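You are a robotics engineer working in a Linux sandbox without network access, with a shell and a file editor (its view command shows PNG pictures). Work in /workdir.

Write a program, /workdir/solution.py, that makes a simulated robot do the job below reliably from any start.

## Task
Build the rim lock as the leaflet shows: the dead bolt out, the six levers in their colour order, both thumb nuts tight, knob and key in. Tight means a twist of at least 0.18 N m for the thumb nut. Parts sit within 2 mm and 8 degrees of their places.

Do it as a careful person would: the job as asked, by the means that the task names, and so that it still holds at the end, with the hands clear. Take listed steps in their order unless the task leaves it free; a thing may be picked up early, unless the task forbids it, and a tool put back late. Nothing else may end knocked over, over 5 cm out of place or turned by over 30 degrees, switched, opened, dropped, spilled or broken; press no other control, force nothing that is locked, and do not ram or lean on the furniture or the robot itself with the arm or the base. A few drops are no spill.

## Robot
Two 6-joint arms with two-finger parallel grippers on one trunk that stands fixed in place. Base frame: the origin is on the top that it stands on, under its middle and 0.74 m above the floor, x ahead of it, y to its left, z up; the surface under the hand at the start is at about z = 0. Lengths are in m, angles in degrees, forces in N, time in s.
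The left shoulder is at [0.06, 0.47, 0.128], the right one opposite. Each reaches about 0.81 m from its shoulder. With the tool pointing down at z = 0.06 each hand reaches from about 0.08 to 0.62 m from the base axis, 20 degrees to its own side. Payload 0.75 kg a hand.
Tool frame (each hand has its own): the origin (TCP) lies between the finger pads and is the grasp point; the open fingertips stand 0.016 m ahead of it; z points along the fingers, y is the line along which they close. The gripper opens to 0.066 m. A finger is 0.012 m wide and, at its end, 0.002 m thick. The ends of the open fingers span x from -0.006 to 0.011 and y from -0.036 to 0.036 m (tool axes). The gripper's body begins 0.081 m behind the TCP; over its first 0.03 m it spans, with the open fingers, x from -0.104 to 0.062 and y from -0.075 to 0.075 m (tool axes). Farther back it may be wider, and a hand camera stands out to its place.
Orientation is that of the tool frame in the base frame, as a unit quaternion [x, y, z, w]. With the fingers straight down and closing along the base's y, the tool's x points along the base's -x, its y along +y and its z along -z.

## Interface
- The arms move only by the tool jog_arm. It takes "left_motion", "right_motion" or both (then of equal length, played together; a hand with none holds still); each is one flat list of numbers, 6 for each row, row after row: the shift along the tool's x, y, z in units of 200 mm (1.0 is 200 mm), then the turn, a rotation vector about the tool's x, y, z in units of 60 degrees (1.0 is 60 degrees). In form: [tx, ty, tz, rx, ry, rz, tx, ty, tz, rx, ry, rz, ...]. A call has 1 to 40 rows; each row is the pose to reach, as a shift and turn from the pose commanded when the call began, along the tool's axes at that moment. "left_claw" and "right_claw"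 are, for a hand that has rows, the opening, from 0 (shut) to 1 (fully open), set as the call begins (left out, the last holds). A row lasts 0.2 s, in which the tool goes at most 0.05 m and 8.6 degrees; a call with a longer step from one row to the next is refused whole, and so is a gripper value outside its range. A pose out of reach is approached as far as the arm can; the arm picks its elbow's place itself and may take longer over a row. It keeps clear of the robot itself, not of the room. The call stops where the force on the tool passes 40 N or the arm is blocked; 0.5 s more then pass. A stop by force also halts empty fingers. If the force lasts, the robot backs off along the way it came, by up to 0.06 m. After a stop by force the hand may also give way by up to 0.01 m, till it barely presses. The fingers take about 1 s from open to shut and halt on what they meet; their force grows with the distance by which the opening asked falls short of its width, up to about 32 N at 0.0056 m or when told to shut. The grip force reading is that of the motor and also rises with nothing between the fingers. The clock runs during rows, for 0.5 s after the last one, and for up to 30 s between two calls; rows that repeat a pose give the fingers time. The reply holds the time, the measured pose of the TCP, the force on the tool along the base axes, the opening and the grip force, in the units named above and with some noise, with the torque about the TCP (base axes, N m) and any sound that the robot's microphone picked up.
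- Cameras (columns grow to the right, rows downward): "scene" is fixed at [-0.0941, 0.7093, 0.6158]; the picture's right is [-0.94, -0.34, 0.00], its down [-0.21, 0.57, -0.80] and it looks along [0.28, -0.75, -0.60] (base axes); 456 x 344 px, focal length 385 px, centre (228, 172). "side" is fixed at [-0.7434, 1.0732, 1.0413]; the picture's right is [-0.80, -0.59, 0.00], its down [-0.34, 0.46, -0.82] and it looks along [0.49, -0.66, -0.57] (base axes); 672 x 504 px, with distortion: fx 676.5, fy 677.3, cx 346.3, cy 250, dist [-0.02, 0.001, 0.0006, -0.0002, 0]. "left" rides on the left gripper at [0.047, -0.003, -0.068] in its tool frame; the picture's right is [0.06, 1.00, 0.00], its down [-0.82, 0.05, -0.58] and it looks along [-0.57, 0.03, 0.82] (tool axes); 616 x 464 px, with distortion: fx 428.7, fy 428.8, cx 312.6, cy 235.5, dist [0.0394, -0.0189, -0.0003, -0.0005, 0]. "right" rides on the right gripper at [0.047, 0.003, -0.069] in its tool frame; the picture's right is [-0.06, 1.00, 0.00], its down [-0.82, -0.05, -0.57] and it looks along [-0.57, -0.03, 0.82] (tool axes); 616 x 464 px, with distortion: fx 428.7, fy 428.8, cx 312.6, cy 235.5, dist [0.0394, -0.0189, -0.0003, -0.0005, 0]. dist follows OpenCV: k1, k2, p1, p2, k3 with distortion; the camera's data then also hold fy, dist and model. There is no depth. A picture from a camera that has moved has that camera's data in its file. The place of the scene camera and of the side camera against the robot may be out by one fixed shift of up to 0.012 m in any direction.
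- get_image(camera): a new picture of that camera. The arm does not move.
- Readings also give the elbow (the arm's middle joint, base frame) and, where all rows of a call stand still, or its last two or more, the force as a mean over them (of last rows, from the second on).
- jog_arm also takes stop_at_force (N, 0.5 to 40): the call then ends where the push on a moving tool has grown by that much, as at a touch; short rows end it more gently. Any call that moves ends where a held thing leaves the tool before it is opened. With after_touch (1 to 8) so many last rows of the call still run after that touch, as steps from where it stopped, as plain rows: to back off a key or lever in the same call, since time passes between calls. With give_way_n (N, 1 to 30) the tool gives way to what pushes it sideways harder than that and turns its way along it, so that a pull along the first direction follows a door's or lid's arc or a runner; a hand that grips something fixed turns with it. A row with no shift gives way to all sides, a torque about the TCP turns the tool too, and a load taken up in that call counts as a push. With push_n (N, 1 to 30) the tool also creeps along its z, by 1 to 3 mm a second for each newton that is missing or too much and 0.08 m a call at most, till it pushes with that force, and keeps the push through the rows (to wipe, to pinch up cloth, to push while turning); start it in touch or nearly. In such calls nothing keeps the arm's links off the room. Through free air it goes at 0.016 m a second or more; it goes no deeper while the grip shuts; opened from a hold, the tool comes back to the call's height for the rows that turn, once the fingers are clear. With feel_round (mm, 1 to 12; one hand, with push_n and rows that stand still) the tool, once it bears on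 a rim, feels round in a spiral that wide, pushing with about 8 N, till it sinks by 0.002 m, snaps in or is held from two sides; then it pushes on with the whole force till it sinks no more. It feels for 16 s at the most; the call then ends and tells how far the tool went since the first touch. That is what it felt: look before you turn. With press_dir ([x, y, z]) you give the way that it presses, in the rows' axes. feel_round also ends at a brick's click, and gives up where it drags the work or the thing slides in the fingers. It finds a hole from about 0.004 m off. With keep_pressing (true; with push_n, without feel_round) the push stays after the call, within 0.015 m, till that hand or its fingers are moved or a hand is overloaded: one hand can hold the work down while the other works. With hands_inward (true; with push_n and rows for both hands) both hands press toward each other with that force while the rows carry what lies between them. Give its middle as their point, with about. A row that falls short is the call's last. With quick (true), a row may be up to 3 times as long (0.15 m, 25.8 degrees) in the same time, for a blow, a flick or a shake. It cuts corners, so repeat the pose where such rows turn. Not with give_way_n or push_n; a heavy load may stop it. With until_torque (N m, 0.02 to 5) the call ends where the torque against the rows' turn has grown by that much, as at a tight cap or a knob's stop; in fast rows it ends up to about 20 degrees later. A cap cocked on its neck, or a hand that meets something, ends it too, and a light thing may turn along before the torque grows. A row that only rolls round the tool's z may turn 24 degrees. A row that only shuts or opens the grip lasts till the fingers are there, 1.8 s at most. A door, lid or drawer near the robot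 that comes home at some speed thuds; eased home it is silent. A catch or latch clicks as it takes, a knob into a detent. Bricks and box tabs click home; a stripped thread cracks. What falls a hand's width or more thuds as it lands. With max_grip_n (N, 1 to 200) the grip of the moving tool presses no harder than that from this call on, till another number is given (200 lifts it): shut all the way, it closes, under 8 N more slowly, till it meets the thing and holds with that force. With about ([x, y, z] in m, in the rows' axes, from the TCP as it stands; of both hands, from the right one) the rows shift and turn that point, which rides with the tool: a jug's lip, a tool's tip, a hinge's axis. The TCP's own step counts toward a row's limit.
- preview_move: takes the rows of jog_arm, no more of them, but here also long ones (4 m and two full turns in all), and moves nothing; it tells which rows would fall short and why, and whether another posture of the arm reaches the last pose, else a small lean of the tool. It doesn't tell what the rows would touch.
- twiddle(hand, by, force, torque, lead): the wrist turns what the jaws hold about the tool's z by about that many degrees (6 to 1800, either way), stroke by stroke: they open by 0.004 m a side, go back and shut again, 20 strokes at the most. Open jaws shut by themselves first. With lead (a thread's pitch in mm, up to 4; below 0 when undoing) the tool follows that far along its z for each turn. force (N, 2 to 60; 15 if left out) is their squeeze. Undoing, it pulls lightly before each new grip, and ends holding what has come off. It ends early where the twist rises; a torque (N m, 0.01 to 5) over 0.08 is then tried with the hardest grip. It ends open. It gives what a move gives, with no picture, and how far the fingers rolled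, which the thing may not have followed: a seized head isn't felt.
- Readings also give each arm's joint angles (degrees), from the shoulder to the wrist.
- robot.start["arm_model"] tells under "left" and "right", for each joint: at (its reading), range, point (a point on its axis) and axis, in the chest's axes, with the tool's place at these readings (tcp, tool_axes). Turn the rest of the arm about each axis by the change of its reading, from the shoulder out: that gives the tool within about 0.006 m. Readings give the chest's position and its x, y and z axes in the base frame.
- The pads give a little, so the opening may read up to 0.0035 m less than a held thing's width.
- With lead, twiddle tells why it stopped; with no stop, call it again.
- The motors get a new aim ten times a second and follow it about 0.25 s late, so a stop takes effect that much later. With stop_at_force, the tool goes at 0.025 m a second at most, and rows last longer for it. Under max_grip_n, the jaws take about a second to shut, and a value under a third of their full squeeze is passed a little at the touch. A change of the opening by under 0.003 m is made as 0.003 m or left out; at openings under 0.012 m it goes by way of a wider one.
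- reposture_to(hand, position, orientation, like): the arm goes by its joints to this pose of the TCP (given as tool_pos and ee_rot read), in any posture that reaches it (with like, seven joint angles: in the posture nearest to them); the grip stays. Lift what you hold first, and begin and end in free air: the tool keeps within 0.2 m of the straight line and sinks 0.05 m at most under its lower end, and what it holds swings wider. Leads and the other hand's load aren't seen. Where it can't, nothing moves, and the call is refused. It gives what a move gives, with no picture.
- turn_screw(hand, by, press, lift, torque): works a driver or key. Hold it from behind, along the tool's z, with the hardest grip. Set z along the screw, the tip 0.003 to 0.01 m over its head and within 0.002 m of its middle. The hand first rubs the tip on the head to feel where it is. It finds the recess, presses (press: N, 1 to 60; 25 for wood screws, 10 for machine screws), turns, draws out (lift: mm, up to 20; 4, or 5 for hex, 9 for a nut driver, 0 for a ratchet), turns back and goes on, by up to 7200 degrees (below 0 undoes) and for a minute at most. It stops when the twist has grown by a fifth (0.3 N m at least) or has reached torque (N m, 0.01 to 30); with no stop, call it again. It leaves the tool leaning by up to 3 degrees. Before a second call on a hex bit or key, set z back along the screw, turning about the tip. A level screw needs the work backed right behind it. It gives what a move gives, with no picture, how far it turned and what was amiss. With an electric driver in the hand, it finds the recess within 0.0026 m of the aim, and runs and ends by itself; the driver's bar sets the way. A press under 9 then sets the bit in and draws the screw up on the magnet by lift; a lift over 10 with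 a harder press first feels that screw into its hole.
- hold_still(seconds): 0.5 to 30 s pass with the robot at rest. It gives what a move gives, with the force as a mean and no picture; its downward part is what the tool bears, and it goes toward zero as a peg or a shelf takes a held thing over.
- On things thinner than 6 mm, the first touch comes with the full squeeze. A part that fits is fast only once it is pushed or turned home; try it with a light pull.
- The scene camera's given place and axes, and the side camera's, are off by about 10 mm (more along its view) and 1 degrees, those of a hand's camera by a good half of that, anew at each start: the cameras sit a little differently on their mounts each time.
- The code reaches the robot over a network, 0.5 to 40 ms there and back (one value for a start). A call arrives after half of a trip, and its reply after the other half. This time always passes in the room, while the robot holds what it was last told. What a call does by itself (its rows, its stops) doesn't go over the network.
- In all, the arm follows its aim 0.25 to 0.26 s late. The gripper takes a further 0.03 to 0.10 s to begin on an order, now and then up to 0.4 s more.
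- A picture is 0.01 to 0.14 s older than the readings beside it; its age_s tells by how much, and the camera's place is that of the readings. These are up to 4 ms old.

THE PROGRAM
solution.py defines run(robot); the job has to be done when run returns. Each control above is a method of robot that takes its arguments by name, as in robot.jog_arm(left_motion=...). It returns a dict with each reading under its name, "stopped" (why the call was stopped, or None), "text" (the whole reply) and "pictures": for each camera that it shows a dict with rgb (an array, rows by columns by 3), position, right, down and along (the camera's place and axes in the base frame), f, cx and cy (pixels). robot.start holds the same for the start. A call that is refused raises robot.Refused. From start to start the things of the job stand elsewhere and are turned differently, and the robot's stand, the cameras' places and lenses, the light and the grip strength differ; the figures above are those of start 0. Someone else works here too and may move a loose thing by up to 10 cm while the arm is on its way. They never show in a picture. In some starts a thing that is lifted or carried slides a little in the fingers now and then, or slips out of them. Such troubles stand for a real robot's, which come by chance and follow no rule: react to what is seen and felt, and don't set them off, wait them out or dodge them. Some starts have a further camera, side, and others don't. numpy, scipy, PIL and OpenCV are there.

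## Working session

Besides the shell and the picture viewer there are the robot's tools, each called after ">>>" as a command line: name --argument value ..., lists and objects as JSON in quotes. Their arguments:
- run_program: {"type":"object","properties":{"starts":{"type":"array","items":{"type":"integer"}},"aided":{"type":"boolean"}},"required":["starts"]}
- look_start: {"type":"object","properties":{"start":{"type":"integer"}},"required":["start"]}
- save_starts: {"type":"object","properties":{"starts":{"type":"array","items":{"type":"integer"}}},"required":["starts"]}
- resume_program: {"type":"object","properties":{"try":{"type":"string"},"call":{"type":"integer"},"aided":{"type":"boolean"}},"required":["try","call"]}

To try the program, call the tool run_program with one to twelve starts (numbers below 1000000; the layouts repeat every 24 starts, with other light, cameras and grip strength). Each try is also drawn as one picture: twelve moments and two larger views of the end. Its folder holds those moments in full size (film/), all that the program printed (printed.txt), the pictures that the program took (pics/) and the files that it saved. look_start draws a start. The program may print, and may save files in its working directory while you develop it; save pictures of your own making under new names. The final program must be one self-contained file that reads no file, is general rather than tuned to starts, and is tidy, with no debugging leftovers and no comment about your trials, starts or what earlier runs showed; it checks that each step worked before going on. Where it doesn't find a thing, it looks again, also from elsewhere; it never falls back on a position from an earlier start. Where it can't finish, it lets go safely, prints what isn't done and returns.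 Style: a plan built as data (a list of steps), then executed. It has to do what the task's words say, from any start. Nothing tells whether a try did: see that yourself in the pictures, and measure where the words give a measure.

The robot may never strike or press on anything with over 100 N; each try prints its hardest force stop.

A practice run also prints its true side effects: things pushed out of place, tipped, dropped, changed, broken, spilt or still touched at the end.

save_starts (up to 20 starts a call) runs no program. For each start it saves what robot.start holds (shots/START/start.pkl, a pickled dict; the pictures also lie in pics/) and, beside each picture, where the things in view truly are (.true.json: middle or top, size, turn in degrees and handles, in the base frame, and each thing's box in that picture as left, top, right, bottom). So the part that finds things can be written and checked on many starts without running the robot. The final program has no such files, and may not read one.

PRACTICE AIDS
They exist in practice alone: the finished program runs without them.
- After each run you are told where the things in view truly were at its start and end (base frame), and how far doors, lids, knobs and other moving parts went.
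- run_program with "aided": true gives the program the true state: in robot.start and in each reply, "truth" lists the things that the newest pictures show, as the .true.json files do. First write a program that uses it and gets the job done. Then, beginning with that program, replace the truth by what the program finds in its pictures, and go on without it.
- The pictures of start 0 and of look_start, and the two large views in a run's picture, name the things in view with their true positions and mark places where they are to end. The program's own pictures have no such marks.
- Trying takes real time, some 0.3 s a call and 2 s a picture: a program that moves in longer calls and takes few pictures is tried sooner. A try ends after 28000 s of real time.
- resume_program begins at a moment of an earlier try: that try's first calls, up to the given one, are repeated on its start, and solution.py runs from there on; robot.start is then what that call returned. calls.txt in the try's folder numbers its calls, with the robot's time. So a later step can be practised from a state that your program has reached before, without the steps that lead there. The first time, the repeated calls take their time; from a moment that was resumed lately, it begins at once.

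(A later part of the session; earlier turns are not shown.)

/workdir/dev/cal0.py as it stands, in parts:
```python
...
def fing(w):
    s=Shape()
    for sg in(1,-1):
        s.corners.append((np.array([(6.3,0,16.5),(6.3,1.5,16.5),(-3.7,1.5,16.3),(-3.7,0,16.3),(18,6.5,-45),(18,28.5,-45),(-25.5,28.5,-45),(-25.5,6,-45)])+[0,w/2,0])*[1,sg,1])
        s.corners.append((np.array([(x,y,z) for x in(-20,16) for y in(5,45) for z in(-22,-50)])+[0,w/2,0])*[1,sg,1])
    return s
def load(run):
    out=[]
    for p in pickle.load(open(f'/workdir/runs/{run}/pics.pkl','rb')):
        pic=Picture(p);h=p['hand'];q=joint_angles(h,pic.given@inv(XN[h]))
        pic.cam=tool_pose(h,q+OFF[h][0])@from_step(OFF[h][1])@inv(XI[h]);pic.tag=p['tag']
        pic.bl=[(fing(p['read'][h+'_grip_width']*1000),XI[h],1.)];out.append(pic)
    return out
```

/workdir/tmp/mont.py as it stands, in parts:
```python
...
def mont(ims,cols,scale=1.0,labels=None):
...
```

```bash
cd /workdir; cat dev/lib.py dev/explore.py dev/cal0.py tmp/mk_case.py tmp/f3.py tmp/s2.py
```

```text
import glob,pickle,json,sys,os
for _f in sorted(glob.glob('/workdir/src/[0-9]*.py')):
    exec(compile(open(_f).read(),_f,'exec'))
sys.path.insert(0,'/workdir/tmp')
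from mont import mont
np.set_printoptions(precision=2,suppress=True,linewidth=220)
def overlay(pic,items,scale=2,crop=None,gain=None,blockers=()):
    im=pic.rgb[:,:,::-1]
    if gain is None: gain=min(3,235/np.percentile(im,98))
    im=np.clip(im*gain,0,255).astype(np.uint8)
    im=cv2.resize(im,None,fx=scale,fy=scale,interpolation=cv2.INTER_CUBIC)
    allp=[]
    for k,(sh,M) in enumerate(items):
        i,a=pic.visible(sh,M,blockers)
        if not len(i): continue
        _,px,_=pic.outline(sh,M,i,a); allp.append(px)
        for u in px: cv2.circle(im,tuple(np.round(((u+.5)*scale-.5)*16).astype(int)),12,[(0,0,255),(0,255,0),(255,0,255),(255,255,0)][k%4],-1,cv2.LINE_AA,4)
    if crop=='auto' and allp:
        a=np.vstack(allp); crop=(max(0,a[:,0].min()-15),max(0,a[:,1].min()-15),a[:,0].max()+15,a[:,1].max()+15)
    if crop is not None and crop!='auto':
        x0,y0,x1,y1=[int(c*scale) for c in crop]; im=im[y0:y1,x0:x1]
    return im
def fitmont(ims,cols,w,h,labels=None):
    out=[]
    for i in ims:
        s=min(w/i.shape[1],h/i.shape[0]); out.append(cv2.resize(i,None,fx=s,fy=s,interpolation=cv2.INTER_AREA if s<1 else cv2.INTER_CUBIC))
    return mont(out,cols,1,labels)
def learn(make,par,views,fixed=(),widths=(4,3,2,1.4,1,1,.8,.8),sig=3.,posecov=None,verbose=True):
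    """views: list of [pic, place, blockers]; refines shape parameters and poses together"""
    par=dict(par);p0=dict(par);names=[k for k in par if k not in fixed]
    for width in widths:
        sh=make(par); alt=[make({**par,k:par[k]+.01}) for k in names]
        n=len(names);H=np.eye(n)/sig**2;g=np.array([(p0[k]-par[k])/sig**2 for k in names]);back=[];sc=[]
        for v in views:
            pic,M,bl=v[:3]
            i,a=pic.visible(sh,M,bl)
            if len(i)<8: back.append(None);sc.append(0);continue
            X,px,nr=pic.outline(sh,M,i,a)
            off,sure=pic.edges_near(px,nr,2.5*width+1)
            W=sure/(1+(off/width)**2)**2;b=W.argmax(1);r=np.arange(len(i));w=W[r,b]/(0.25+0.03*np.bincount(i)[i]);o=off[r,b]
            sc.append(np.mean(sure[r,b]*np.exp(-.5*(o/.9)**2)))
            J=pic.rates(M,X,nr)
            S=np.stack([np.sum((pic.project(apply(M,s.points(i,a)))-px)*nr,1)/.01 for s in alt],1) if n else np.zeros((len(i),0))
            A=J.T@(J*w[:,None])+np.linalg.inv(spread(5,5,5,3,3,3) if posecov is None else posecov);B=J.T@(S*w[:,None]);Ai=np.linalg.inv(A);c=J.T@(w*o)
            H+=S.T@(S*w[:,None])-B.T@Ai@B;g+=S.T@(w*o)-B.T@Ai@c;back.append((Ai,B,c))
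        d=np.linalg.solve(H,g) if n else np.zeros(0)
        for k,x in zip(names,d): par[k]+=x
        for v,bk in zip(views,back):
            if bk: v[1]=v[1]@from_step(bk[0]@(bk[2]-bk[1]@d))
    if verbose:
        sd=np.sqrt(np.diag(np.linalg.inv(H))) if n else []
        print(' '.join(f'{k}={par[k]:.2f}'+(f'(±{s:.1f})' if s>.15 else '') for k,s in zip(names,sd)));print('scores',np.round(sc,2))
    return par
def pnp(pic,X,u):
    K=np.array([[pic.focal[0],0,pic.centre[0]],[0,pic.focal[1],pic.centre[1]],[0,0,1]])
    ok,r,t=cv2.solvePnP(np.array(X,float),np.array(u,float),K,np.array([0.0394,-0.0189,-0.0003,-0.0005,0]),flags=cv2.SOLVEPNP_SQPNP)
    return pose(cv2.Rodrigues(r)[0],t.ravel())
def backproject(pic,M,u,z):
    Mi=inv(M);d=pic.rays(u)@Mi[:3,:3].T;e=Mi[:3,3]
    return e+d*((z-e[2])/d[...,2])[...,None]
def rectify(pic,M,x0,x1,y0,y1,z,res=8,grid=10,gain=None):
    xs=np.arange(x0,x1,1/res);ys=np.arange(y1,y0,-1/res)
    G=np.stack([*np.meshgrid(xs,ys),np.full((len(ys),len(xs)),z)],-1)
    u=pic.project(apply(M,G)).astype(np.float32)
    im=cv2.remap(pic.rgb,u[...,0],u[...,1],cv2.INTER_CUBIC)[:,:,::-1]
    if gain is None: gain=min(3,235/np.percentile(im,98))
    im=np.ascontiguousarray(np.clip(im*gain,0,255).astype(np.uint8))
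    if grid:
        for x in range(int(np.ceil(x0/grid))*grid,int(x1)+1,grid):
            cv2.putText(im,str(x),(int((x-x0)*res)-8,12),0,.4,(0,255,255),1)
            for y in range(int(np.ceil(y0/grid))*grid,int(y1)+1,grid): cv2.drawMarker(im,(int((x-x0)*res),int((y1-y)*res)),(0,0,255),cv2.MARKER_CROSS,5)
        for y in range(int(np.ceil(y0/grid))*grid,int(y1)+1,grid): cv2.putText(im,str(y),(0,int((y1-y)*res)+4),0,.4,(0,255,255),1)
    return im
import pickle
HANDPTS=np.array([[x,y,z] for x in(-6,11) for y in(-36,36) for z in(16,)]+[[x,y,z] for x in(-104,62) for y in(-75,75) for z in(-81,-111)]+[[80,y,-60] for y in(-25,25)])
LOG=[];PICS=[]
def toolT(r,h): return pose(Rotation.from_quat(r[h+'_ee_rot']).as_matrix(),np.array(r[h+'_tool_pos'])*1000)
def strip(r): return {k:v for k,v in r.items() if k!='pictures'}
class XArm:
    def __init__(s,robot,h,st):
        s.r=robot;s.h=h;s.st=st
        s.C=s.M.copy()
        s.X=inv(s.M)@Picture(robot.start['pictures'][h]).given
    @property
    def M(s): return toolT(s.st['last'],s.h)
    def rows(s,poses,claw=None,tag='',**kw):
        rows=[]
        for P in poses: rows+=list(to_step(inv(s.C)@P)/[200,200,200,60,60,60])
        a={s.h+'_motion':[float(x) for x in rows]}
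        if claw is not None: a[s.h+'_claw']=claw
        r=s.r.jog_arm(**a,**kw); s.st['last']=r
        s.C=poses[-1].copy()
        LOG.append((s.h,[p.copy() for p in poses],strip(r),tag))
        if np.linalg.norm((s.M-s.C)[:3,3])>20: print('off',r['text'][-300:]); s.C=s.M.copy()
        return r
    def go(s,G,claw=None,hold=1,joint=True,zmin=90,**kw):
        qa,qb=joint_angles(s.h,s.C),joint_angles(s.h,G)
        for n in range(1,60):
            if joint: P=[tool_pose(s.h,qa+(qb-qa)*i/n) for i in range(n+1)]
            else:
                w=to_step(inv(s.C)@G); P=[s.C@from_step(w*i/n) for i in range(n+1)]
            if joint:
                lo=min(zmin,apply(s.C,HANDPTS)[:,2].min(),apply(G,HANDPTS)[:,2].min())
                for p in P[1:-1]: p[2,3]+=max(0,lo-apply(p,HANDPTS)[:,2].min())
            D=np.array([to_step(inv(a)@b) for a,b in zip(P,P[1:])])
            if np.linalg.norm(D[:,:3],axis=1).max()<40 and np.linalg.norm(D[:,3:],axis=1).max()<7.5: break
        P=P[1:]+[G]*hold
        while P:
            r=s.rows(P[:20],claw,**kw); P=P[20:]
        return r
    def pic(s,tag='',cam=None):
        cam=cam or s.h
        r=s.r.get_image(camera=cam); p=r['pictures'][cam]
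        PICS.append(dict(p,tag=tag,hand=cam,read=strip(s.st['last']),truth=r.get('truth'),nlog=len(LOG)))
        return p
def save():
    pickle.dump(PICS,open('pics.pkl','wb')); pickle.dump(LOG,open('log.pkl','wb'))
exec(open('/workdir/dev/lib.py').read());exec(open('/workdir/dev/explore.py').read())
XN={'right':from_step([46.45,2.75,-68.08,-26.9,-28.48,90.2]),'left':from_step([47.98,-2.62,-69.45,-28.08,-26.47,83.59])}
_,_,XI=pickle.load(open('/workdir/tmp/kin5.pkl','rb'))
OFF={'right':([0,.18,-.14,1.88,-1.6,1.56],[2.34,.3,-.49,0,-.1,1.56]),'left':([0,.21,-.31,-.43,2.33,-1.94],[2.23,0,-.28,0,-.12,-1.93])}
def fing(w):
    s=Shape()
    for sg in(1,-1):
        s.corners.append((np.array([(6.3,0,16.5),(6.3,1.5,16.5),(-3.7,1.5,16.3),(-3.7,0,16.3),(18,6.5,-45),(18,28.5,-45),(-25.5,28.5,-45),(-25.5,6,-45)])+[0,w/2,0])*[1,sg,1])
        s.corners.append((np.array([(x,y,z) for x in(-20,16) for y in(5,45) for z in(-22,-50)])+[0,w/2,0])*[1,sg,1])
    return s
def load(run):
    out=[]
    for p in pickle.load(open(f'/workdir/runs/{run}/pics.pkl','rb')):
        pic=Picture(p);h=p['hand'];q=joint_angles(h,pic.given@inv(XN[h]))
        pic.cam=tool_pose(h,q+OFF[h][0])@from_step(OFF[h][1])@inv(XI[h]);pic.tag=p['tag']
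        pic.bl=[(fing(p['read'][h+'_grip_width']*1000),XI[h],1.)];out.append(pic)
    return out
def mk_case(p):
    globals().update({'_'+k:v for k,v in p.items()})
    s=Shape()
    s.prism(rectangle(-_px,_px,-_py,_py,2),_pz-_pt,_pz)
    for a in(-1,1):
        for b in(-1,1):
            s.prism(circle(a*_hx,b*_hy,_hr,6,p['ha']),_pz,_hz,solid=False)
            L=np.array([(_bx,_by),(_bx1,_by),(_bx1,_wy+.3),(_wx+.3,_wy+.3),(_wx+.3,_by1),(_bx,_by1)])
            if a==1 and b==1: L=np.array([(_bx,_by),(_bx1,_by),(_bx1,_wy+.3),(_wx+.3,_wy+.3),(_wx+.3,_by2),(_bx,_by2)])
            L=L*[a,b]
            s.prism(L if a*b>0 else L[::-1],_pz,_bz,solid=False)
    o=rectangle(-_wx,_wx,-_wy,_wy,2.5)
    s.prism(np.vstack([[(_wx,_g3)],o,[(_wx,_g0),(_ix,_g0),(_ix,-_iy),(-_ix,-_iy),(-_ix,_iy),(_ix,_iy),(_ix,_g3)]]),_fz,0,solid=False)
    s.bulk(-_wx+1,_wx-1,_iy,_wy,_pz,0).bulk(-_wx+1,_wx-1,-_wy,-_iy,_pz,0).bulk(-_wx,-_ix,-_iy,_iy,_pz,0).bulk(_ix,_wx,-_iy,_g0,_pz,0).bulk(_ix,_wx,_g3,_iy,_pz,0)
    s.bulk(-_wx+1,_fx,-_wy+1,_wy-1,_pz,_fz)
    s.box(_ix,_wx,_g1,_g2,_fz,0)
    s.mark([(_fx,_g0,_fz),(_fx,_g1,_fz)]).mark([(_fx,_g2,_fz),(_fx,_g3,_fz)])
    s.mark(np.c_[circle(_Hx,_Hy,_Hr)[[*range(24),0]],np.full(25,_fz)])
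    for x in(_S1,_S2):
        s.rod(x,_Sy,_Sr,_fz,_Sz);s.lathe(x,_Sy,[(_Tr,_Sz),(_Tr,_Tz-1),(_Tr2,_Tz)])
    s.rod(_Px,_Py,_Pr,_fz,_Pz);s.rod(_Kx,_Ky,_Kr,_fz,_Kz)
    s.box(_a0,_a1,_Hy-_aw,_Hy+_aw,_fz,_az)
    U=np.array([(-_cw,_fz),(_cw,_fz),(_cw,_cz),(_ci,_cz),(_ci,_cb),(-_ci,_cb),(-_ci,_cz),(-_cw,_cz)])
    for x in(_c1,_c2):
        s.prism(U,x-_ct,x+_ct,place=at(0,_Hy,0)@rz(90)@rx(90),solid=False); s.bulk(x-_ct,x+_ct,_Hy-_cw,_Hy+_cw,_fz,_cb)
    return s
CASE0=dict(px=92,py=57,pz=-25,pt=6,hx=82,hy=47,hr=5,ha=0,hz=-22.5,bx=69,by=53,bx1=46,by1=30,by2=40,bz=-14,wx=63,wy=47,ix=60,iy=43.5,g0=-18,g1=5.3,g2=17.8,g3=38.7,fz=-22,fx=60.5,Hx=8.3,Hy=28.3,Hr=5.7,S1=47,S2=-48,Sy=-33.5,Sr=5,Sz=0,Tr=2.4,Tr2=1.8,Tz=11,Px=-34,Py=-6,Pr=2.3,Pz=0,Kx=-2.3,Ky=-30,Kr=1.8,Kz=-3.7,a0=-51,a1=-47.5,aw=7.3,az=-3,cw=7.7,ci=4.7,cz=-9,cb=-13,c1=-19.3,c2=-43.2,ct=2.3)
exec(open('/workdir/dev/lib.py').read());exec(open('dev/explore.py').read())
P=pickle.load(open('runs/005_start0/pics.pkl','rb'))
XN={'right':from_step([46.45,2.75,-68.08,-26.9,-28.48,90.2]),'left':from_step([47.98,-2.62,-69.45,-28.08,-26.47,83.59])}
def mk(p,w):
    s=Shape()
    for sg in(1,-1):
        top=[(p['xn2'],p['yi2'],-25),(p['xo2'],p['yo2'],-25),(p['xf2'],p['yo2'],-25),(p['xf2'],p['yf2'],-25)]
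        tip=[(p['xn'],p['yi'],p['zn']),(p['xn'],p['yo'],p['zo']),(p['xf'],p['yo'],p['zf']),(p['xf'],p['yf'],p['zf'])]
        R=(np.array([top,tip])+[0,w/2,0])*[1,sg,1]
        n0=len(s.edges);s.loft(R if sg>0 else R[:,::-1],solid=False)
        e=s.edges[n0:];s.edges=np.vstack([s.edges[:n0],e[~((e[:,0,2]==-25)&(e[:,1,2]==-25))]])
        s.mark([(p['c1'],sg*(w/2+p['c1y']),-25),(p['cx'],sg*(w/2+p['cy']),p['cz']),(p['c2'],sg*(w/2+p['c2y']),-25)],(0,-sg,0))
    return s
par=dict(xn=5,xf=-4.2,zn=16.5,zo=16.5,zf=15.7,yi=0,yf=0,yo=1.7,xn2=11.2,xo2=14,xf2=-19.5,yi2=4.5,yf2=5,yo2=17.8,cx=-1.2,cy=1.7,cz=-2.2,c1=4.1,c1y=4.5,c2=-11.6,c2y=5)
def init(pic,h,par):
    sh=mk(par,66);best=None
    for dz in range(-16,17,4):
        for sc,M in pic.slide(sh,at(0,0,dz)@inv(XN[h]),70,keep=1):
            f=pic.fit(sh,M,spread(3,3,3,.5,.5,.5),reach=8)
            if best is None or f.score>best.score: best=f
    return best
def joint(G,par,widths):
    names=list(par);p0=dict(par)
    for width in widths:
        n=len(names);H=np.eye(n)/4;g=np.array([(p0[k]-par[k])/4 for k in names]);back=[];sc=[]
        cache={}
        for gr in G:
            h,M,views=gr
            A=np.linalg.inv(spread(5,5,5,.5,.5,.5));c=-A@to_step(XN[h]@M);B=np.zeros((6,n))
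            for pic,w in views:
                w=round(w,1)
                if w not in cache: cache[w]=(mk(par,w),[mk({**par,k:par[k]+.01},w) for k in names])
                sh,alt=cache[w]
                i,a=pic.visible(sh,M);X,px,nr=pic.outline(sh,M,i,a)
                off,sure=pic.edges_near(px,nr,2.5*width+1)
                W=sure/(1+(off/width)**2)**2;b=W.argmax(1);r=np.arange(len(i));w_=W[r,b]/(0.25+0.03*np.bincount(i)[i]);o=off[r,b]
                sc.append(np.mean(sure[r,b]*np.exp(-.5*(o/.9)**2)))
                J=pic.rates(M,X,nr);S=np.stack([np.sum((pic.project(apply(M,s.points(i,a)))-px)*nr,1)/.01 for s in alt],1)
                A=A+J.T@(J*w_[:,None]);B+=J.T@(S*w_[:,None]);c+=J.T@(w_*o);H+=S.T@(S*w_[:,None]);g+=S.T@(w_*o)
            Ai=np.linalg.inv(A);H-=B.T@Ai@B;g-=B.T@Ai@c;back.append((Ai,B,c))
        d=np.linalg.solve(H,g)
        for k,x in zip(names,d): par[k]+=x
        for gr,bk in zip(G,back): gr[1]=gr[1]@from_step(bk[0]@(bk[2]-bk[1]@d))
    print({k:round(float(v),2) for k,v in par.items()});print(np.round(sc,2));return par
G=[]
for h in('right','left'):
    cl=[p for p in P if p['tag'].startswith('claw') and p['hand']==h]
    v=[(Picture(p),p['read'][h+'_grip_width']*1000) for p in cl if p['read'][h+'_grip_width']>.005]
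    G.append([h,init(v[-1][0],h,par).place,v])
par=joint(G,par,(6,6,4,4,3,2,1.5,1,1))
for i in range(1,24):
    s=pickle.load(open(f'shots/{i}/start.pkl','rb'))
    for h in('right','left'):
        pic=Picture(s['pictures'][h]);G.append([h,init(pic,h,par).place,[(pic,s[h+'_grip_width']*1000)]])
par=joint(G,par,(3,2,1.5,1,1,1,.8,.8))
D=np.array([to_step(inv(XN[g[0]])@inv(g[1])) for g in G]);print(D[:10]);print(D.mean(0),D.std(0),np.abs(D).max(0))
pickle.dump((par,[g[1] for g in G]),open('tmp/fing.pkl','wb'))
cv2.imwrite('tmp/a.png',mont([overlay(G[a][2][b][0],[(mk(par,G[a][2][b][1]),G[a][1])],1.5,(0,120,616,464),gain=3) for a,b in[(0,4),(1,2),(7,0),(12,0)]],2))
exec(open('/workdir/dev/lib.py').read());exec(open('dev/explore.py').read())
L=pickle.load(open(sys.argv[1]+'/log.pkl','rb'))
def qread(r,h):
    q0=np.array(r[h+'_joint angles'])[[0,1,3,4,5,6]]*JOINT_SIGN[h];M=toolT(r,h);el=np.array(r[h+'_elbow'])*1000
    def res(q):
        F=links(h,q);return np.r_[(q-q0)/.03,to_step(inv(M)@F[-1])/[.12,.12,.12,.06,.06,.06],(F[2][:3,3]-el)/.12]
    s=least_squares(res,q0,method='lm');return s.x,s.fun
if __name__=='__main__':
  prev=None;F=[]
  for h,ps,r,tag in L[2:]:
    q,f=qread(r,h);c=joint_angles(h,ps[-1]);F.append(f)
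    if tag.startswith('ramp'): print(tag,np.sign(c-prev).astype(int),(c-q)*np.sign(c-prev))
    elif tag!='back': print(tag,c-q if tag!='fine' else q-joint_angles(h,L[2][1][0]))
    prev=c
  print(np.std(F,0),np.mean(F,0))
```

View /workdir/start0/pics/000_scene.png

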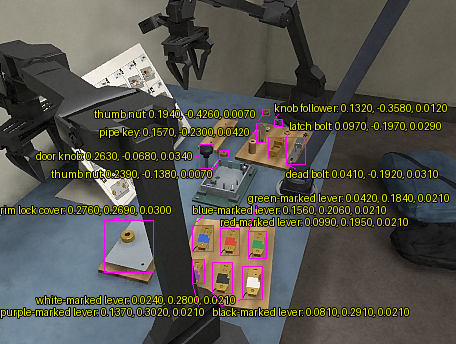

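View /workdir/start0/pics/000_right.png

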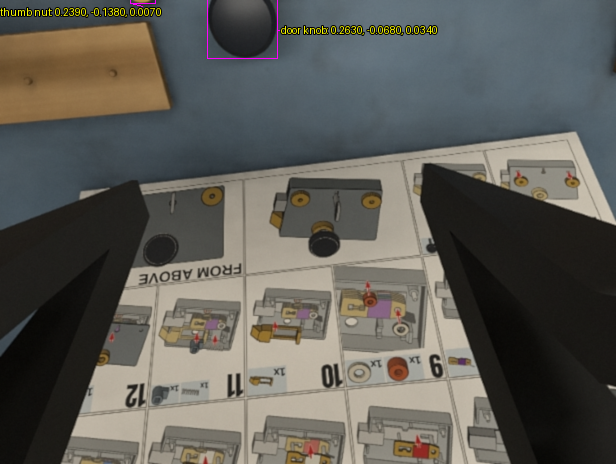

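View /workdir/start0/pics/000_side.png

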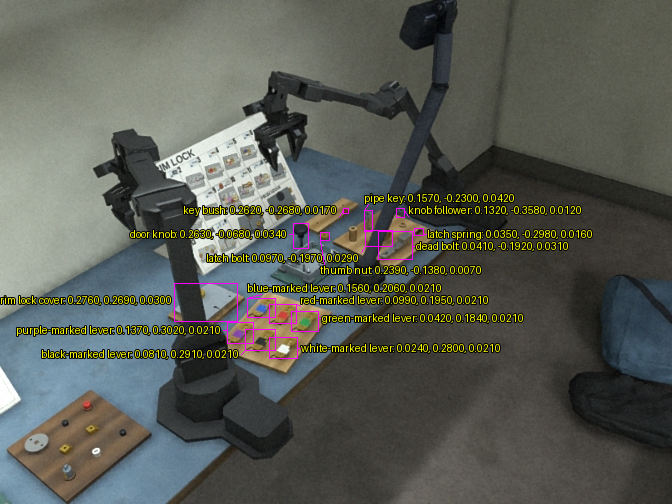

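```bash
cd /workdir; ls runs/004_start0 shots/0 shots/0/pics; cat shots/0/pics/000_side.true.json | head -c 5000; python3 -c "
import pickle
print({k:round(float(v),2) for k,v in pickle.load(open('tmp/kin5.pkl','rb'))[0].items()})
print({k:round(float(v),2) for k,v in pickle.load(open('tmp/fing.pkl','rb'))[0].items()})
"; cat tmp/mont.py; cat dev/x_calib.py dev/x_fric.py
```

```text
runs/004_start0:
calls.txt
film
film.png
log.pkl
pics
pics.pkl
printed.txt
solution.py

shots/0:
pics
start.pkl

shots/0/pics:
000_left.json
000_left.png
000_left.true.json
000_right.json
000_right.png
000_right.true.json
000_scene.json
000_scene.png
000_scene.true.json
000_side.json
000_side.png
000_side.true.json
{"time_s": 0.0, "things": [{"name": "dead bolt", "centre": [0.041, -0.192, 0.031], "size": [0.12, 0.022, 0.022], "yaw": -94.0, "tilt": 0, "foot_top_z": [0.02, 0.042], "box": [378, 231, 412, 259]}, {"name": "red-marked lever", "centre": [0.099, 0.195, 0.021], "size": [0.077, 0.029, 0.002], "yaw": -79.0, "tilt": 0, "foot_top_z": [0.02, 0.023], "box": [269, 304, 296, 323]}, {"name": "white-marked lever", "centre": [0.024, 0.28, 0.021], "size": [0.077, 0.029, 0.002], "yaw": -79.0, "tilt": 0, "foot_top_z": [0.02, 0.023], "box": [269, 337, 297, 358]}, {"name": "blue-marked lever", "centre": [0.156, 0.206, 0.021], "size": [0.077, 0.029, 0.002], "yaw": -79.0, "tilt": 0, "foot_top_z": [0.02, 0.023], "box": [247, 298, 275, 317]}, {"name": "black-marked lever", "centre": [0.081, 0.291, 0.021], "size": [0.077, 0.029, 0.002], "yaw": -79.0, "tilt": 0, "foot_top_z": [0.02, 0.023], "box": [245, 329, 275, 350]}, {"name": "green-marked lever", "centre": [0.042, 0.184, 0.021], "size": [0.077, 0.029, 0.002], "yaw": -79.0, "tilt": 0, "foot_top_z": [0.02, 0.023], "box": [291, 311, 318, 331]}, {"name":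 "purple-marked lever", "centre": [0.137, 0.302, 0.021], "size": [0.077, 0.029, 0.002], "yaw": -79.0, "tilt": 0, "foot_top_z": [0.02, 0.023], "box": [227, 322, 253, 343]}, {"name": "key bush", "centre": [0.262, -0.268, 0.017], "size": [0.014, 0.014, 0.009], "yaw": 88.0, "tilt": 0, "foot_top_z": [0.012, 0.021], "box": [343, 208, 348, 213]}, {"name": "latch bolt", "centre": [0.097, -0.197, 0.029], "size": [0.089, 0.026, 0.018], "yaw": -94.0, "tilt": 0, "foot_top_z": [0.02, 0.038], "box": [365, 230, 392, 246]}, {"name": "knob follower", "centre": [0.132, -0.358, 0.012], "size": [0.024, 0.016, 0.024], "yaw": 155.0, "tilt": 0, "foot_top_z": [0.0, 0.024], "box": [396, 208, 404, 217]}, {"name": "latch spring", "centre": [0.035, -0.298, 0.016], "size": [0.009, 0.009, 0.03], "yaw": 176.0, "tilt": 90, "foot_top_z": [0.012, 0.021], "box": [414, 228, 423, 235]}, {"name": "rim lock cover", "centre": [0.276, 0.269, 0.03], "size": [0.124, 0.092, 0.015], "yaw": -86.0, "tilt": 0, "foot_top_z": [0.022, 0.037], "box": [174, 283, 237, 321]}, {"name": "door knob", "centre": [0.263, -0.068, 0.034], "size": [0.039, 0.04, 0.068], "yaw": -87.0, "tilt": 0, "foot_top_z": [0.0, 0.068], "box": [293, 223, 308, 248]}, {"name": "pipe key", "centre": [0.157, -0.23, 0.042], "size": [0.007, 0.027, 0.06], "yaw": -94.0, "tilt": 0, "foot_top_z": [0.012, 0.072], "box": [364, 210, 372, 231]}, {"name": "thumb nut", "centre": [0.239, -0.138, 0.007], "size": [0.026, 0.026, 0.013], "yaw": 15.0, "tilt": 0, "foot_top_z": [0.0, 0.013], "box": [320, 232, 329, 240]}, {"name": "thumb nut", "centre": [0.194, -0.426, 0.007], "size": [0.026, 0.026, 0.013], "yaw": -40.0, "tilt": 0, "foot_top_z": [0.0, 0.013]}]}{'px': 92.18, 'py': 58.19, 'pz': -26.71, 'pt': 5.4, 'hx': 82.0, 'hy': 47.0, 'hr': 4.33, 'ha': 30.5, 'hz': -22.29, 'bx':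 69.14, 'by': 53.14, 'bx1': 45.88, 'by1': 29.89, 'by2': 40.0, 'bz': -16.57, 'wx': 62.06, 'wy': 46.09, 'ix': 58.89, 'iy': 42.9, 'g0': -17.39, 'g1': 5.39, 'g2': 17.69, 'g3': 38.41, 'fz': -22.43, 'fx': 62.07, 'Hx': 8.0, 'Hy': 28.0, 'Hr': 6.43, 'S1': 47.02, 'S2': -48.05, 'Sy': -33.06, 'Sr': 5.09, 'Sz': -0.04, 'Tr': 2.22, 'Tr2': 1.59, 'Tz': 12.02, 'Px': -34.02, 'Py': -6.0, 'Pr': 1.71, 'Pz': -0.03, 'Kx': -2.07, 'Ky': -29.63, 'Kr': 1.57, 'Kz': -4.13, 'a0': -51.16, 'a1': -47.49, 'aw': 7.1, 'az': -3.47, 'cw': 7.78, 'ci': 4.99, 'cz': -9.17, 'cb': -14.91, 'c1': -19.51, 'c2': -43.05, 'ct': 2.38}
{'xn': 6.25, 'xf': -3.66, 'zn': 16.42, 'zo': 16.49, 'zf': 16.3, 'yi': -0.01, 'yf': -0.11, 'yo': 1.51, 'xn2': 14.08, 'xo2': 14.48, 'xf2': -18.39, 'yi2': 4.49, 'yf2': 3.94, 'yo2': 19.81, 'cx': -0.05, 'cy': 1.78, 'cz': -1.1, 'c1': 4.53, 'c1y': 4.2, 'c2': -8.62, 'c2y': 4.13}
import cv2,numpy as np,sys
def mont(ims,cols,scale=1.0,labels=None):
    ims=[cv2.resize(i,None,fx=scale,fy=scale,interpolation=cv2.INTER_AREA if scale<1 else cv2.INTER_CUBIC) if scale!=1 else i.copy() for i in ims]
    h=max(i.shape[0] for i in ims);w=max(i.shape[1] for i in ims)
    rows=(len(ims)+cols-1)//cols
    M=np.zeros((rows*h,cols*w,3),np.uint8)
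    for k,i in enumerate(ims):
        if labels: cv2.putText(i,str(labels[k]),(3,14),cv2.FONT_HERSHEY_SIMPLEX,0.5,(0,255,255),1)
        M[(k//cols)*h:(k//cols)*h+i.shape[0],(k%cols)*w:(k%cols)*w+i.shape[1]]=i
    return M
def run(robot):
  try:
    st={'last':robot.start}
    R=XArm(robot,'right',st);L=XArm(robot,'left',st)
    rng=np.random.default_rng(0)
    park={'left':at(230,380,230)@DOWN,'right':at(230,-380,230)@DOWN}
    L.go(park['left'])
    c=np.array([175,-12,20.])
    for A in (R,L):
        sg=1 if A is R else -1
        A.go(at(170,-12,150)@rz(0)@ry(20)@DOWN); A.pic('first')
        base=at(175,-12,110)@rz(90*sg)@DOWN
        A.go(base)
        for cl in (.75,.5,.3,.15,0,1):
            A.go(base,claw=cl,hold=5); A.pic(f'claw{cl}')
        for ax in range(3):
            for k,d in enumerate([2,4,5,6,7,8,9,10,9,8,7,6,5,4,3,2,1,0,-1,-2,0]):
                A.go(at(*(np.eye(3)[ax]*d))@base,tag=f'step{ax}',hold=0)
                if k in(3,7,11,15,19): A.pic(f'step{ax}_{k}')
        for k in range(3): A.go(base,hold=9,tag='still')
        n=0
        while n<22:
            G=rz(rng.uniform(-180,180))@rx(rng.normal(0,10))@ry(rng.normal(5,12))@DOWN
            h=rng.uniform(110,260)
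            cam=G@A.X; ray=cam[:3,:3]@unit(np.array([rng.normal(0,.1),-.15+rng.normal(0,.05),1]))
            G=at(*(c-ray*(h+70)/-ray[2]-cam[:3,3]))@G
            q=joint_angles(A.h,G);P=apply(G,HANDPTS)
            if joint_room(q)<6 or q[2]<28 or np.hypot(P[:,0],P[:,1]).min()<90 or np.hypot(*G[:2,3])<90 or (P[:,0]-.6*P[:,2]).max()>310: continue
            A.go(G);A.pic('wide');n+=1
        A.go(park[A.h])
  finally: save()
def run(robot):
  try:
    st={'last':robot.start}
    R=XArm(robot,'right',st);L=XArm(robot,'left',st)
    rng=np.random.default_rng(0)
    L.go(at(230,380,230)@DOWN)
    A=R;h='right'
    base=at(175,-40,130)@rz(60)@DOWN
    A.go(base)
    r=robot.reposture_to(hand=h,position=list(base[:3,3]/1000),orientation=list(Rotation.from_matrix(base[:3,:3]).as_quat()))
    print(r['text'][-250:],r['time_s'],r['right_tool_pos']);st['last']=r;A.C=base.copy();LOG.append((h,[base],strip(r),'repost'))
    q0=joint_angles(h,base)
    def Q(dqs,tag,**kw): return A.rows([tool_pose(h,q0+d) for d in dqs],tag=tag,**kw)
    for k in range(24):
        n=(1,3,8)[k//8];sg=rng.choice([-1,1],6);e=rng.uniform(-.5,.5,6)
        Q([e-2.5*sg*.5,e-2.5*sg],'back')
        Q([e-2.5*sg*(1-(i+1)/n) for i in range(n)],f'ramp{n}')
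        if k%4==0: Q([e]*3,'wait')
    Q([np.ones(6)*-2],'back');Q([np.ones(6)*-1,np.zeros(6)],'back')
    for k in range(24): Q([np.ones(6)*.04*(k+1)],'fine')
    for k in range(24):
        e=rng.uniform(-.5,.5,6);mode=k//8
        if mode==0: am=np.linspace(1.6,0,16)*(-1)**np.arange(16)
        elif mode==1: am=np.repeat(np.linspace(1.3,0,10)*(-1)**np.arange(10),2)
        else: am=np.linspace(1.6,0,36)*(-1)**np.arange(36)
        Q([e+a*np.array([1,1,-1,1,1,1]) for a in am],f'dither{mode}')
  finally: save()
```

```bash
cd /workdir; python3 tmp/s2.py runs/006_start0 | cut -c1-120; head -5 runs/006_start0/calls.txt | cut -c1-300
```

```text
repost [-0.16 -0.3  -0.42  0.11  0.26 -0.17]
ramp1 [ 1  1  1 -1 -1 -1] [ 0.22  0.04 -0.37  0.27  0.11  0.33]
wait [ 0.27 -0.13 -0.4  -0.12 -0.03 -0.25]
ramp1 [ 1  1 -1  1  1 -1] [ 0.3  -0.09  1.44 -0.06  0.22  0.14]
ramp1 [-1 -1 -1 -1 -1 -1] [0.31 1.96 0.51 0.29 0.53 0.59]
ramp1 [ 1  1 -1  1  1  1] [-0.05 -0.33  1.06  0.24  0.08  0.35]
ramp1 [-1 -1  1  1 -1  1] [0.12 1.98 0.25 0.29 0.29 0.52]
wait [-0.12 -1.97  0.22  0.29 -0.23  0.31]
ramp1 [-1  1 -1 -1  1  1] [-0.06 -0.45  1.02  0.04  0.13  0.66]
ramp1 [ 1 -1  1 -1  1 -1] [ 0.3   1.88  0.38  0.01  0.09 -0.01]
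ramp1 [ 1  1  1 -1  1  1] [ 0.47  0.73  1.09 -0.    0.27  0.53]
ramp3 [-1 -1 -1  1 -1 -1] [ 0.17 -0.37  0.49  0.42 -0.32  0.22]
wait [-0.16  0.36 -0.21  0.44  0.3  -0.03]
ramp3 [-1 -1 -1  1 -1  1] [ 0.31 -0.2  -0.03  0.33  0.15  0.45]
ramp3 [ 1  1  1  1  1 -1] [0.33 1.6  0.68 0.34 0.52 0.4 ]
ramp3 [-1  1 -1 -1 -1 -1] [ 0.13  1.64  0.26 -0.16 -0.06  0.14]
ramp3 [ 1 -1  1  1 -1  1] [ 0.17 -0.13  0.55  0.45 -0.37  0.44]
wait [0.17 0.13 0.56 0.36 0.36 0.44]
ramp3 [-1 -1 -1  1  1 -1] [ 0.42 -0.19  0.42  0.67  0.59  0.27]
ramp3 [-1  1 -1 -1 -1 -1] [ 0.04  1.65  0.35 -0.21  0.01 -0.11]
ramp3 [-1 -1 -1  1  1  1] [ 0.23 -0.01  0.04  0.4   0.08  0.55]
ramp8 [ 1 -1 -1  1  1 -1] [ 0.33  0.11 -0.06  0.3   0.13  0.3 ]
wait [ 0.33 -0.11  0.06  0.3   0.12 -0.3 ]
ramp8 [-1  1  1 -1  1  1] [ 0.09  1.41  0.99 -0.06  0.13  0.36]
ramp8 [-1 -1 -1  1  1  1] [ 0.3   0.19 -0.34  0.38 -0.05  0.36]
ramp8 [ 1  1  1 -1 -1 -1] [0.41 1.47 1.   0.05 0.13 0.05]
ramp8 [ 1  1  1 -1  1 -1] [ 0.38  1.56  0.85 -0.29  0.34  0.23]
wait [ 0.33  1.56  0.75  0.29  0.34 -0.22]
ramp8 [ 1  1  1 -1  1  1] [ 0.44  1.29  0.98 -0.27  0.37  0.51]
ramp8 [ 1  1  1  1  1 -1] [0.42 1.36 1.18 0.24 0.03 0.11]
ramp8 [-1 -1  1 -1  1  1] [ 0.28 -0.33  0.68 -0.22  0.24  0.31]
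fine [-0.37 -1.05 -1.22 -0.31 -0.13 -0.3 ]
fine [-0.36 -1.05 -1.02 -0.18 -0.13 -0.31]
fine [-0.33 -1.03 -0.63 -0.18 -0.15 -0.3 ]
fine [-0.26 -1.04 -0.63 -0.18 -0.16 -0.23]
fine [-0.27 -1.04 -0.63  0.01  0.15 -0.22]
fine [-0.28 -1.05 -0.62  0.01  0.16 -0.22]
fine [-0.16 -1.07 -0.61 -0.03  0.16 -0.13]
fine [-0.12 -1.06 -0.59 -0.01  0.15 -0.13]
fine [-0.09 -1.04 -0.58  0.11  0.26 -0.1 ]
fine [-0.05 -1.04 -0.48  0.09  0.27 -0.02]
fine [ 0.01 -1.07 -0.24  0.11  0.14 -0.02]
fine [ 0.09 -0.94 -0.23  0.3   0.45  0.06]
fine [ 0.09 -0.94 -0.23  0.28  0.46  0.06]
fine [ 0.09 -0.93 -0.2   0.31  0.35  0.06]
fine [ 0.08 -0.78 -0.07  0.48  0.49  0.09]
fine [ 0.18 -0.7  -0.13  0.38  0.57  0.19]
fine [ 0.25 -0.69 -0.12  0.39  0.57  0.2 ]
fine [ 0.31 -0.52 -0.1   0.49  0.67  0.29]
fine [ 0.33 -0.45 -0.08  0.53  0.75  0.28]
fine [ 0.34 -0.46  0.02  0.53  0.57  0.28]
fine [ 0.34 -0.46  0.02  0.53  0.57  0.28]
fine [ 0.37 -0.24 -0.02  0.71  0.74  0.28]
fine [ 0.48 -0.26  0.    0.63  0.78  0.39]
fine [ 0.48 -0.25 -0.    0.64  0.78  0.39]
dither0 [-0.1   0.7   0.94  0.37 -0.13 -0.04]
dither0 [ 0.19  0.82  0.66  0.35 -0.03  0.28]
dither0 [0.18 0.86 0.23 0.15 0.08 0.31]
dither0 [0.2  0.61 0.68 0.21 0.14 0.32]
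dither0 [ 0.11  0.56  0.6   0.29 -0.22  0.12]
dither0 [0.3  0.65 0.58 0.38 0.05 0.33]
dither0 [ 0.32  0.49  0.69  0.3  -0.26  0.42]
dither0 [0.05 0.69 0.62 0.24 0.16 0.04]
dither1 [ 0.29  0.83  0.31  0.33 -0.11  0.32]
dither1 [ 0.06  0.82  0.82  0.42 -0.41  0.09]
dither1 [ 0.02  0.65  0.98  0.37 -0.26  0.19]
dither1 [ 0.18  0.63  0.47  0.51 -0.14  0.1 ]
dither1 [0.33 0.62 0.89 0.18 0.11 0.25]
dither1 [0.08 0.95 0.66 0.31 0.05 0.25]
dither1 [0.28 0.72 0.54 0.28 0.11 0.35]
dither1 [ 0.32  0.53  0.8   0.23 -0.58  0.11]
dither2 [0.1  0.67 0.69 0.24 0.05 0.01]
dither2 [0.14 0.47 0.9  0.22 0.09 0.11]
dither2 [ 0.13  0.52  0.8   0.3  -0.02  0.12]
dither2 [ 0.26  1.05  0.4   0.34 -0.01  0.29]
dither2 [ 0.15  0.84  0.81  0.27 -0.34  0.23]
dither2 [ 0.09  0.86  0.55  0.26 -0.02  0.09]
dither2 [ 0.11  1.08  0.39  0.17 -0.02  0.13]
dither2 [ 0.14  0.66  0.44  0.34 -0.09  0.16]
[0.94 1.01 0.78 0.59 0.58 0.37 0.8  0.61 0.77 0.86 0.75 0.75 2.24 1.78 2.32] [-0.2   0.63 -0.57  0.03 -0.41  0.31  0.13 
1 1.8 s jog_arm
2 4.2 s jog_arm
3 4.9 s reposture_to
4 5.9 s jog_arm
5 6.6 s jog_arm
```

```bash
cd /workdir; python3 -c "
import sys;sys.path.insert(0,'tmp')
from mont import *
import pickle
S=[pickle.load(open(f'shots/{i}/start.pkl','rb')) for i in range(24)]
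cv2.imwrite('tmp/a.png',mont([s['pictures']['scene']['rgb'][:,:,::-1].copy() for s in S],6,.72,list(range(24))))
cv2.imwrite('tmp/b.png',mont([s['pictures']['right']['rgb'][:,:,::-1].copy() for s in S],6,.53,list(range(24))))
"
```

```text
(no output)
```

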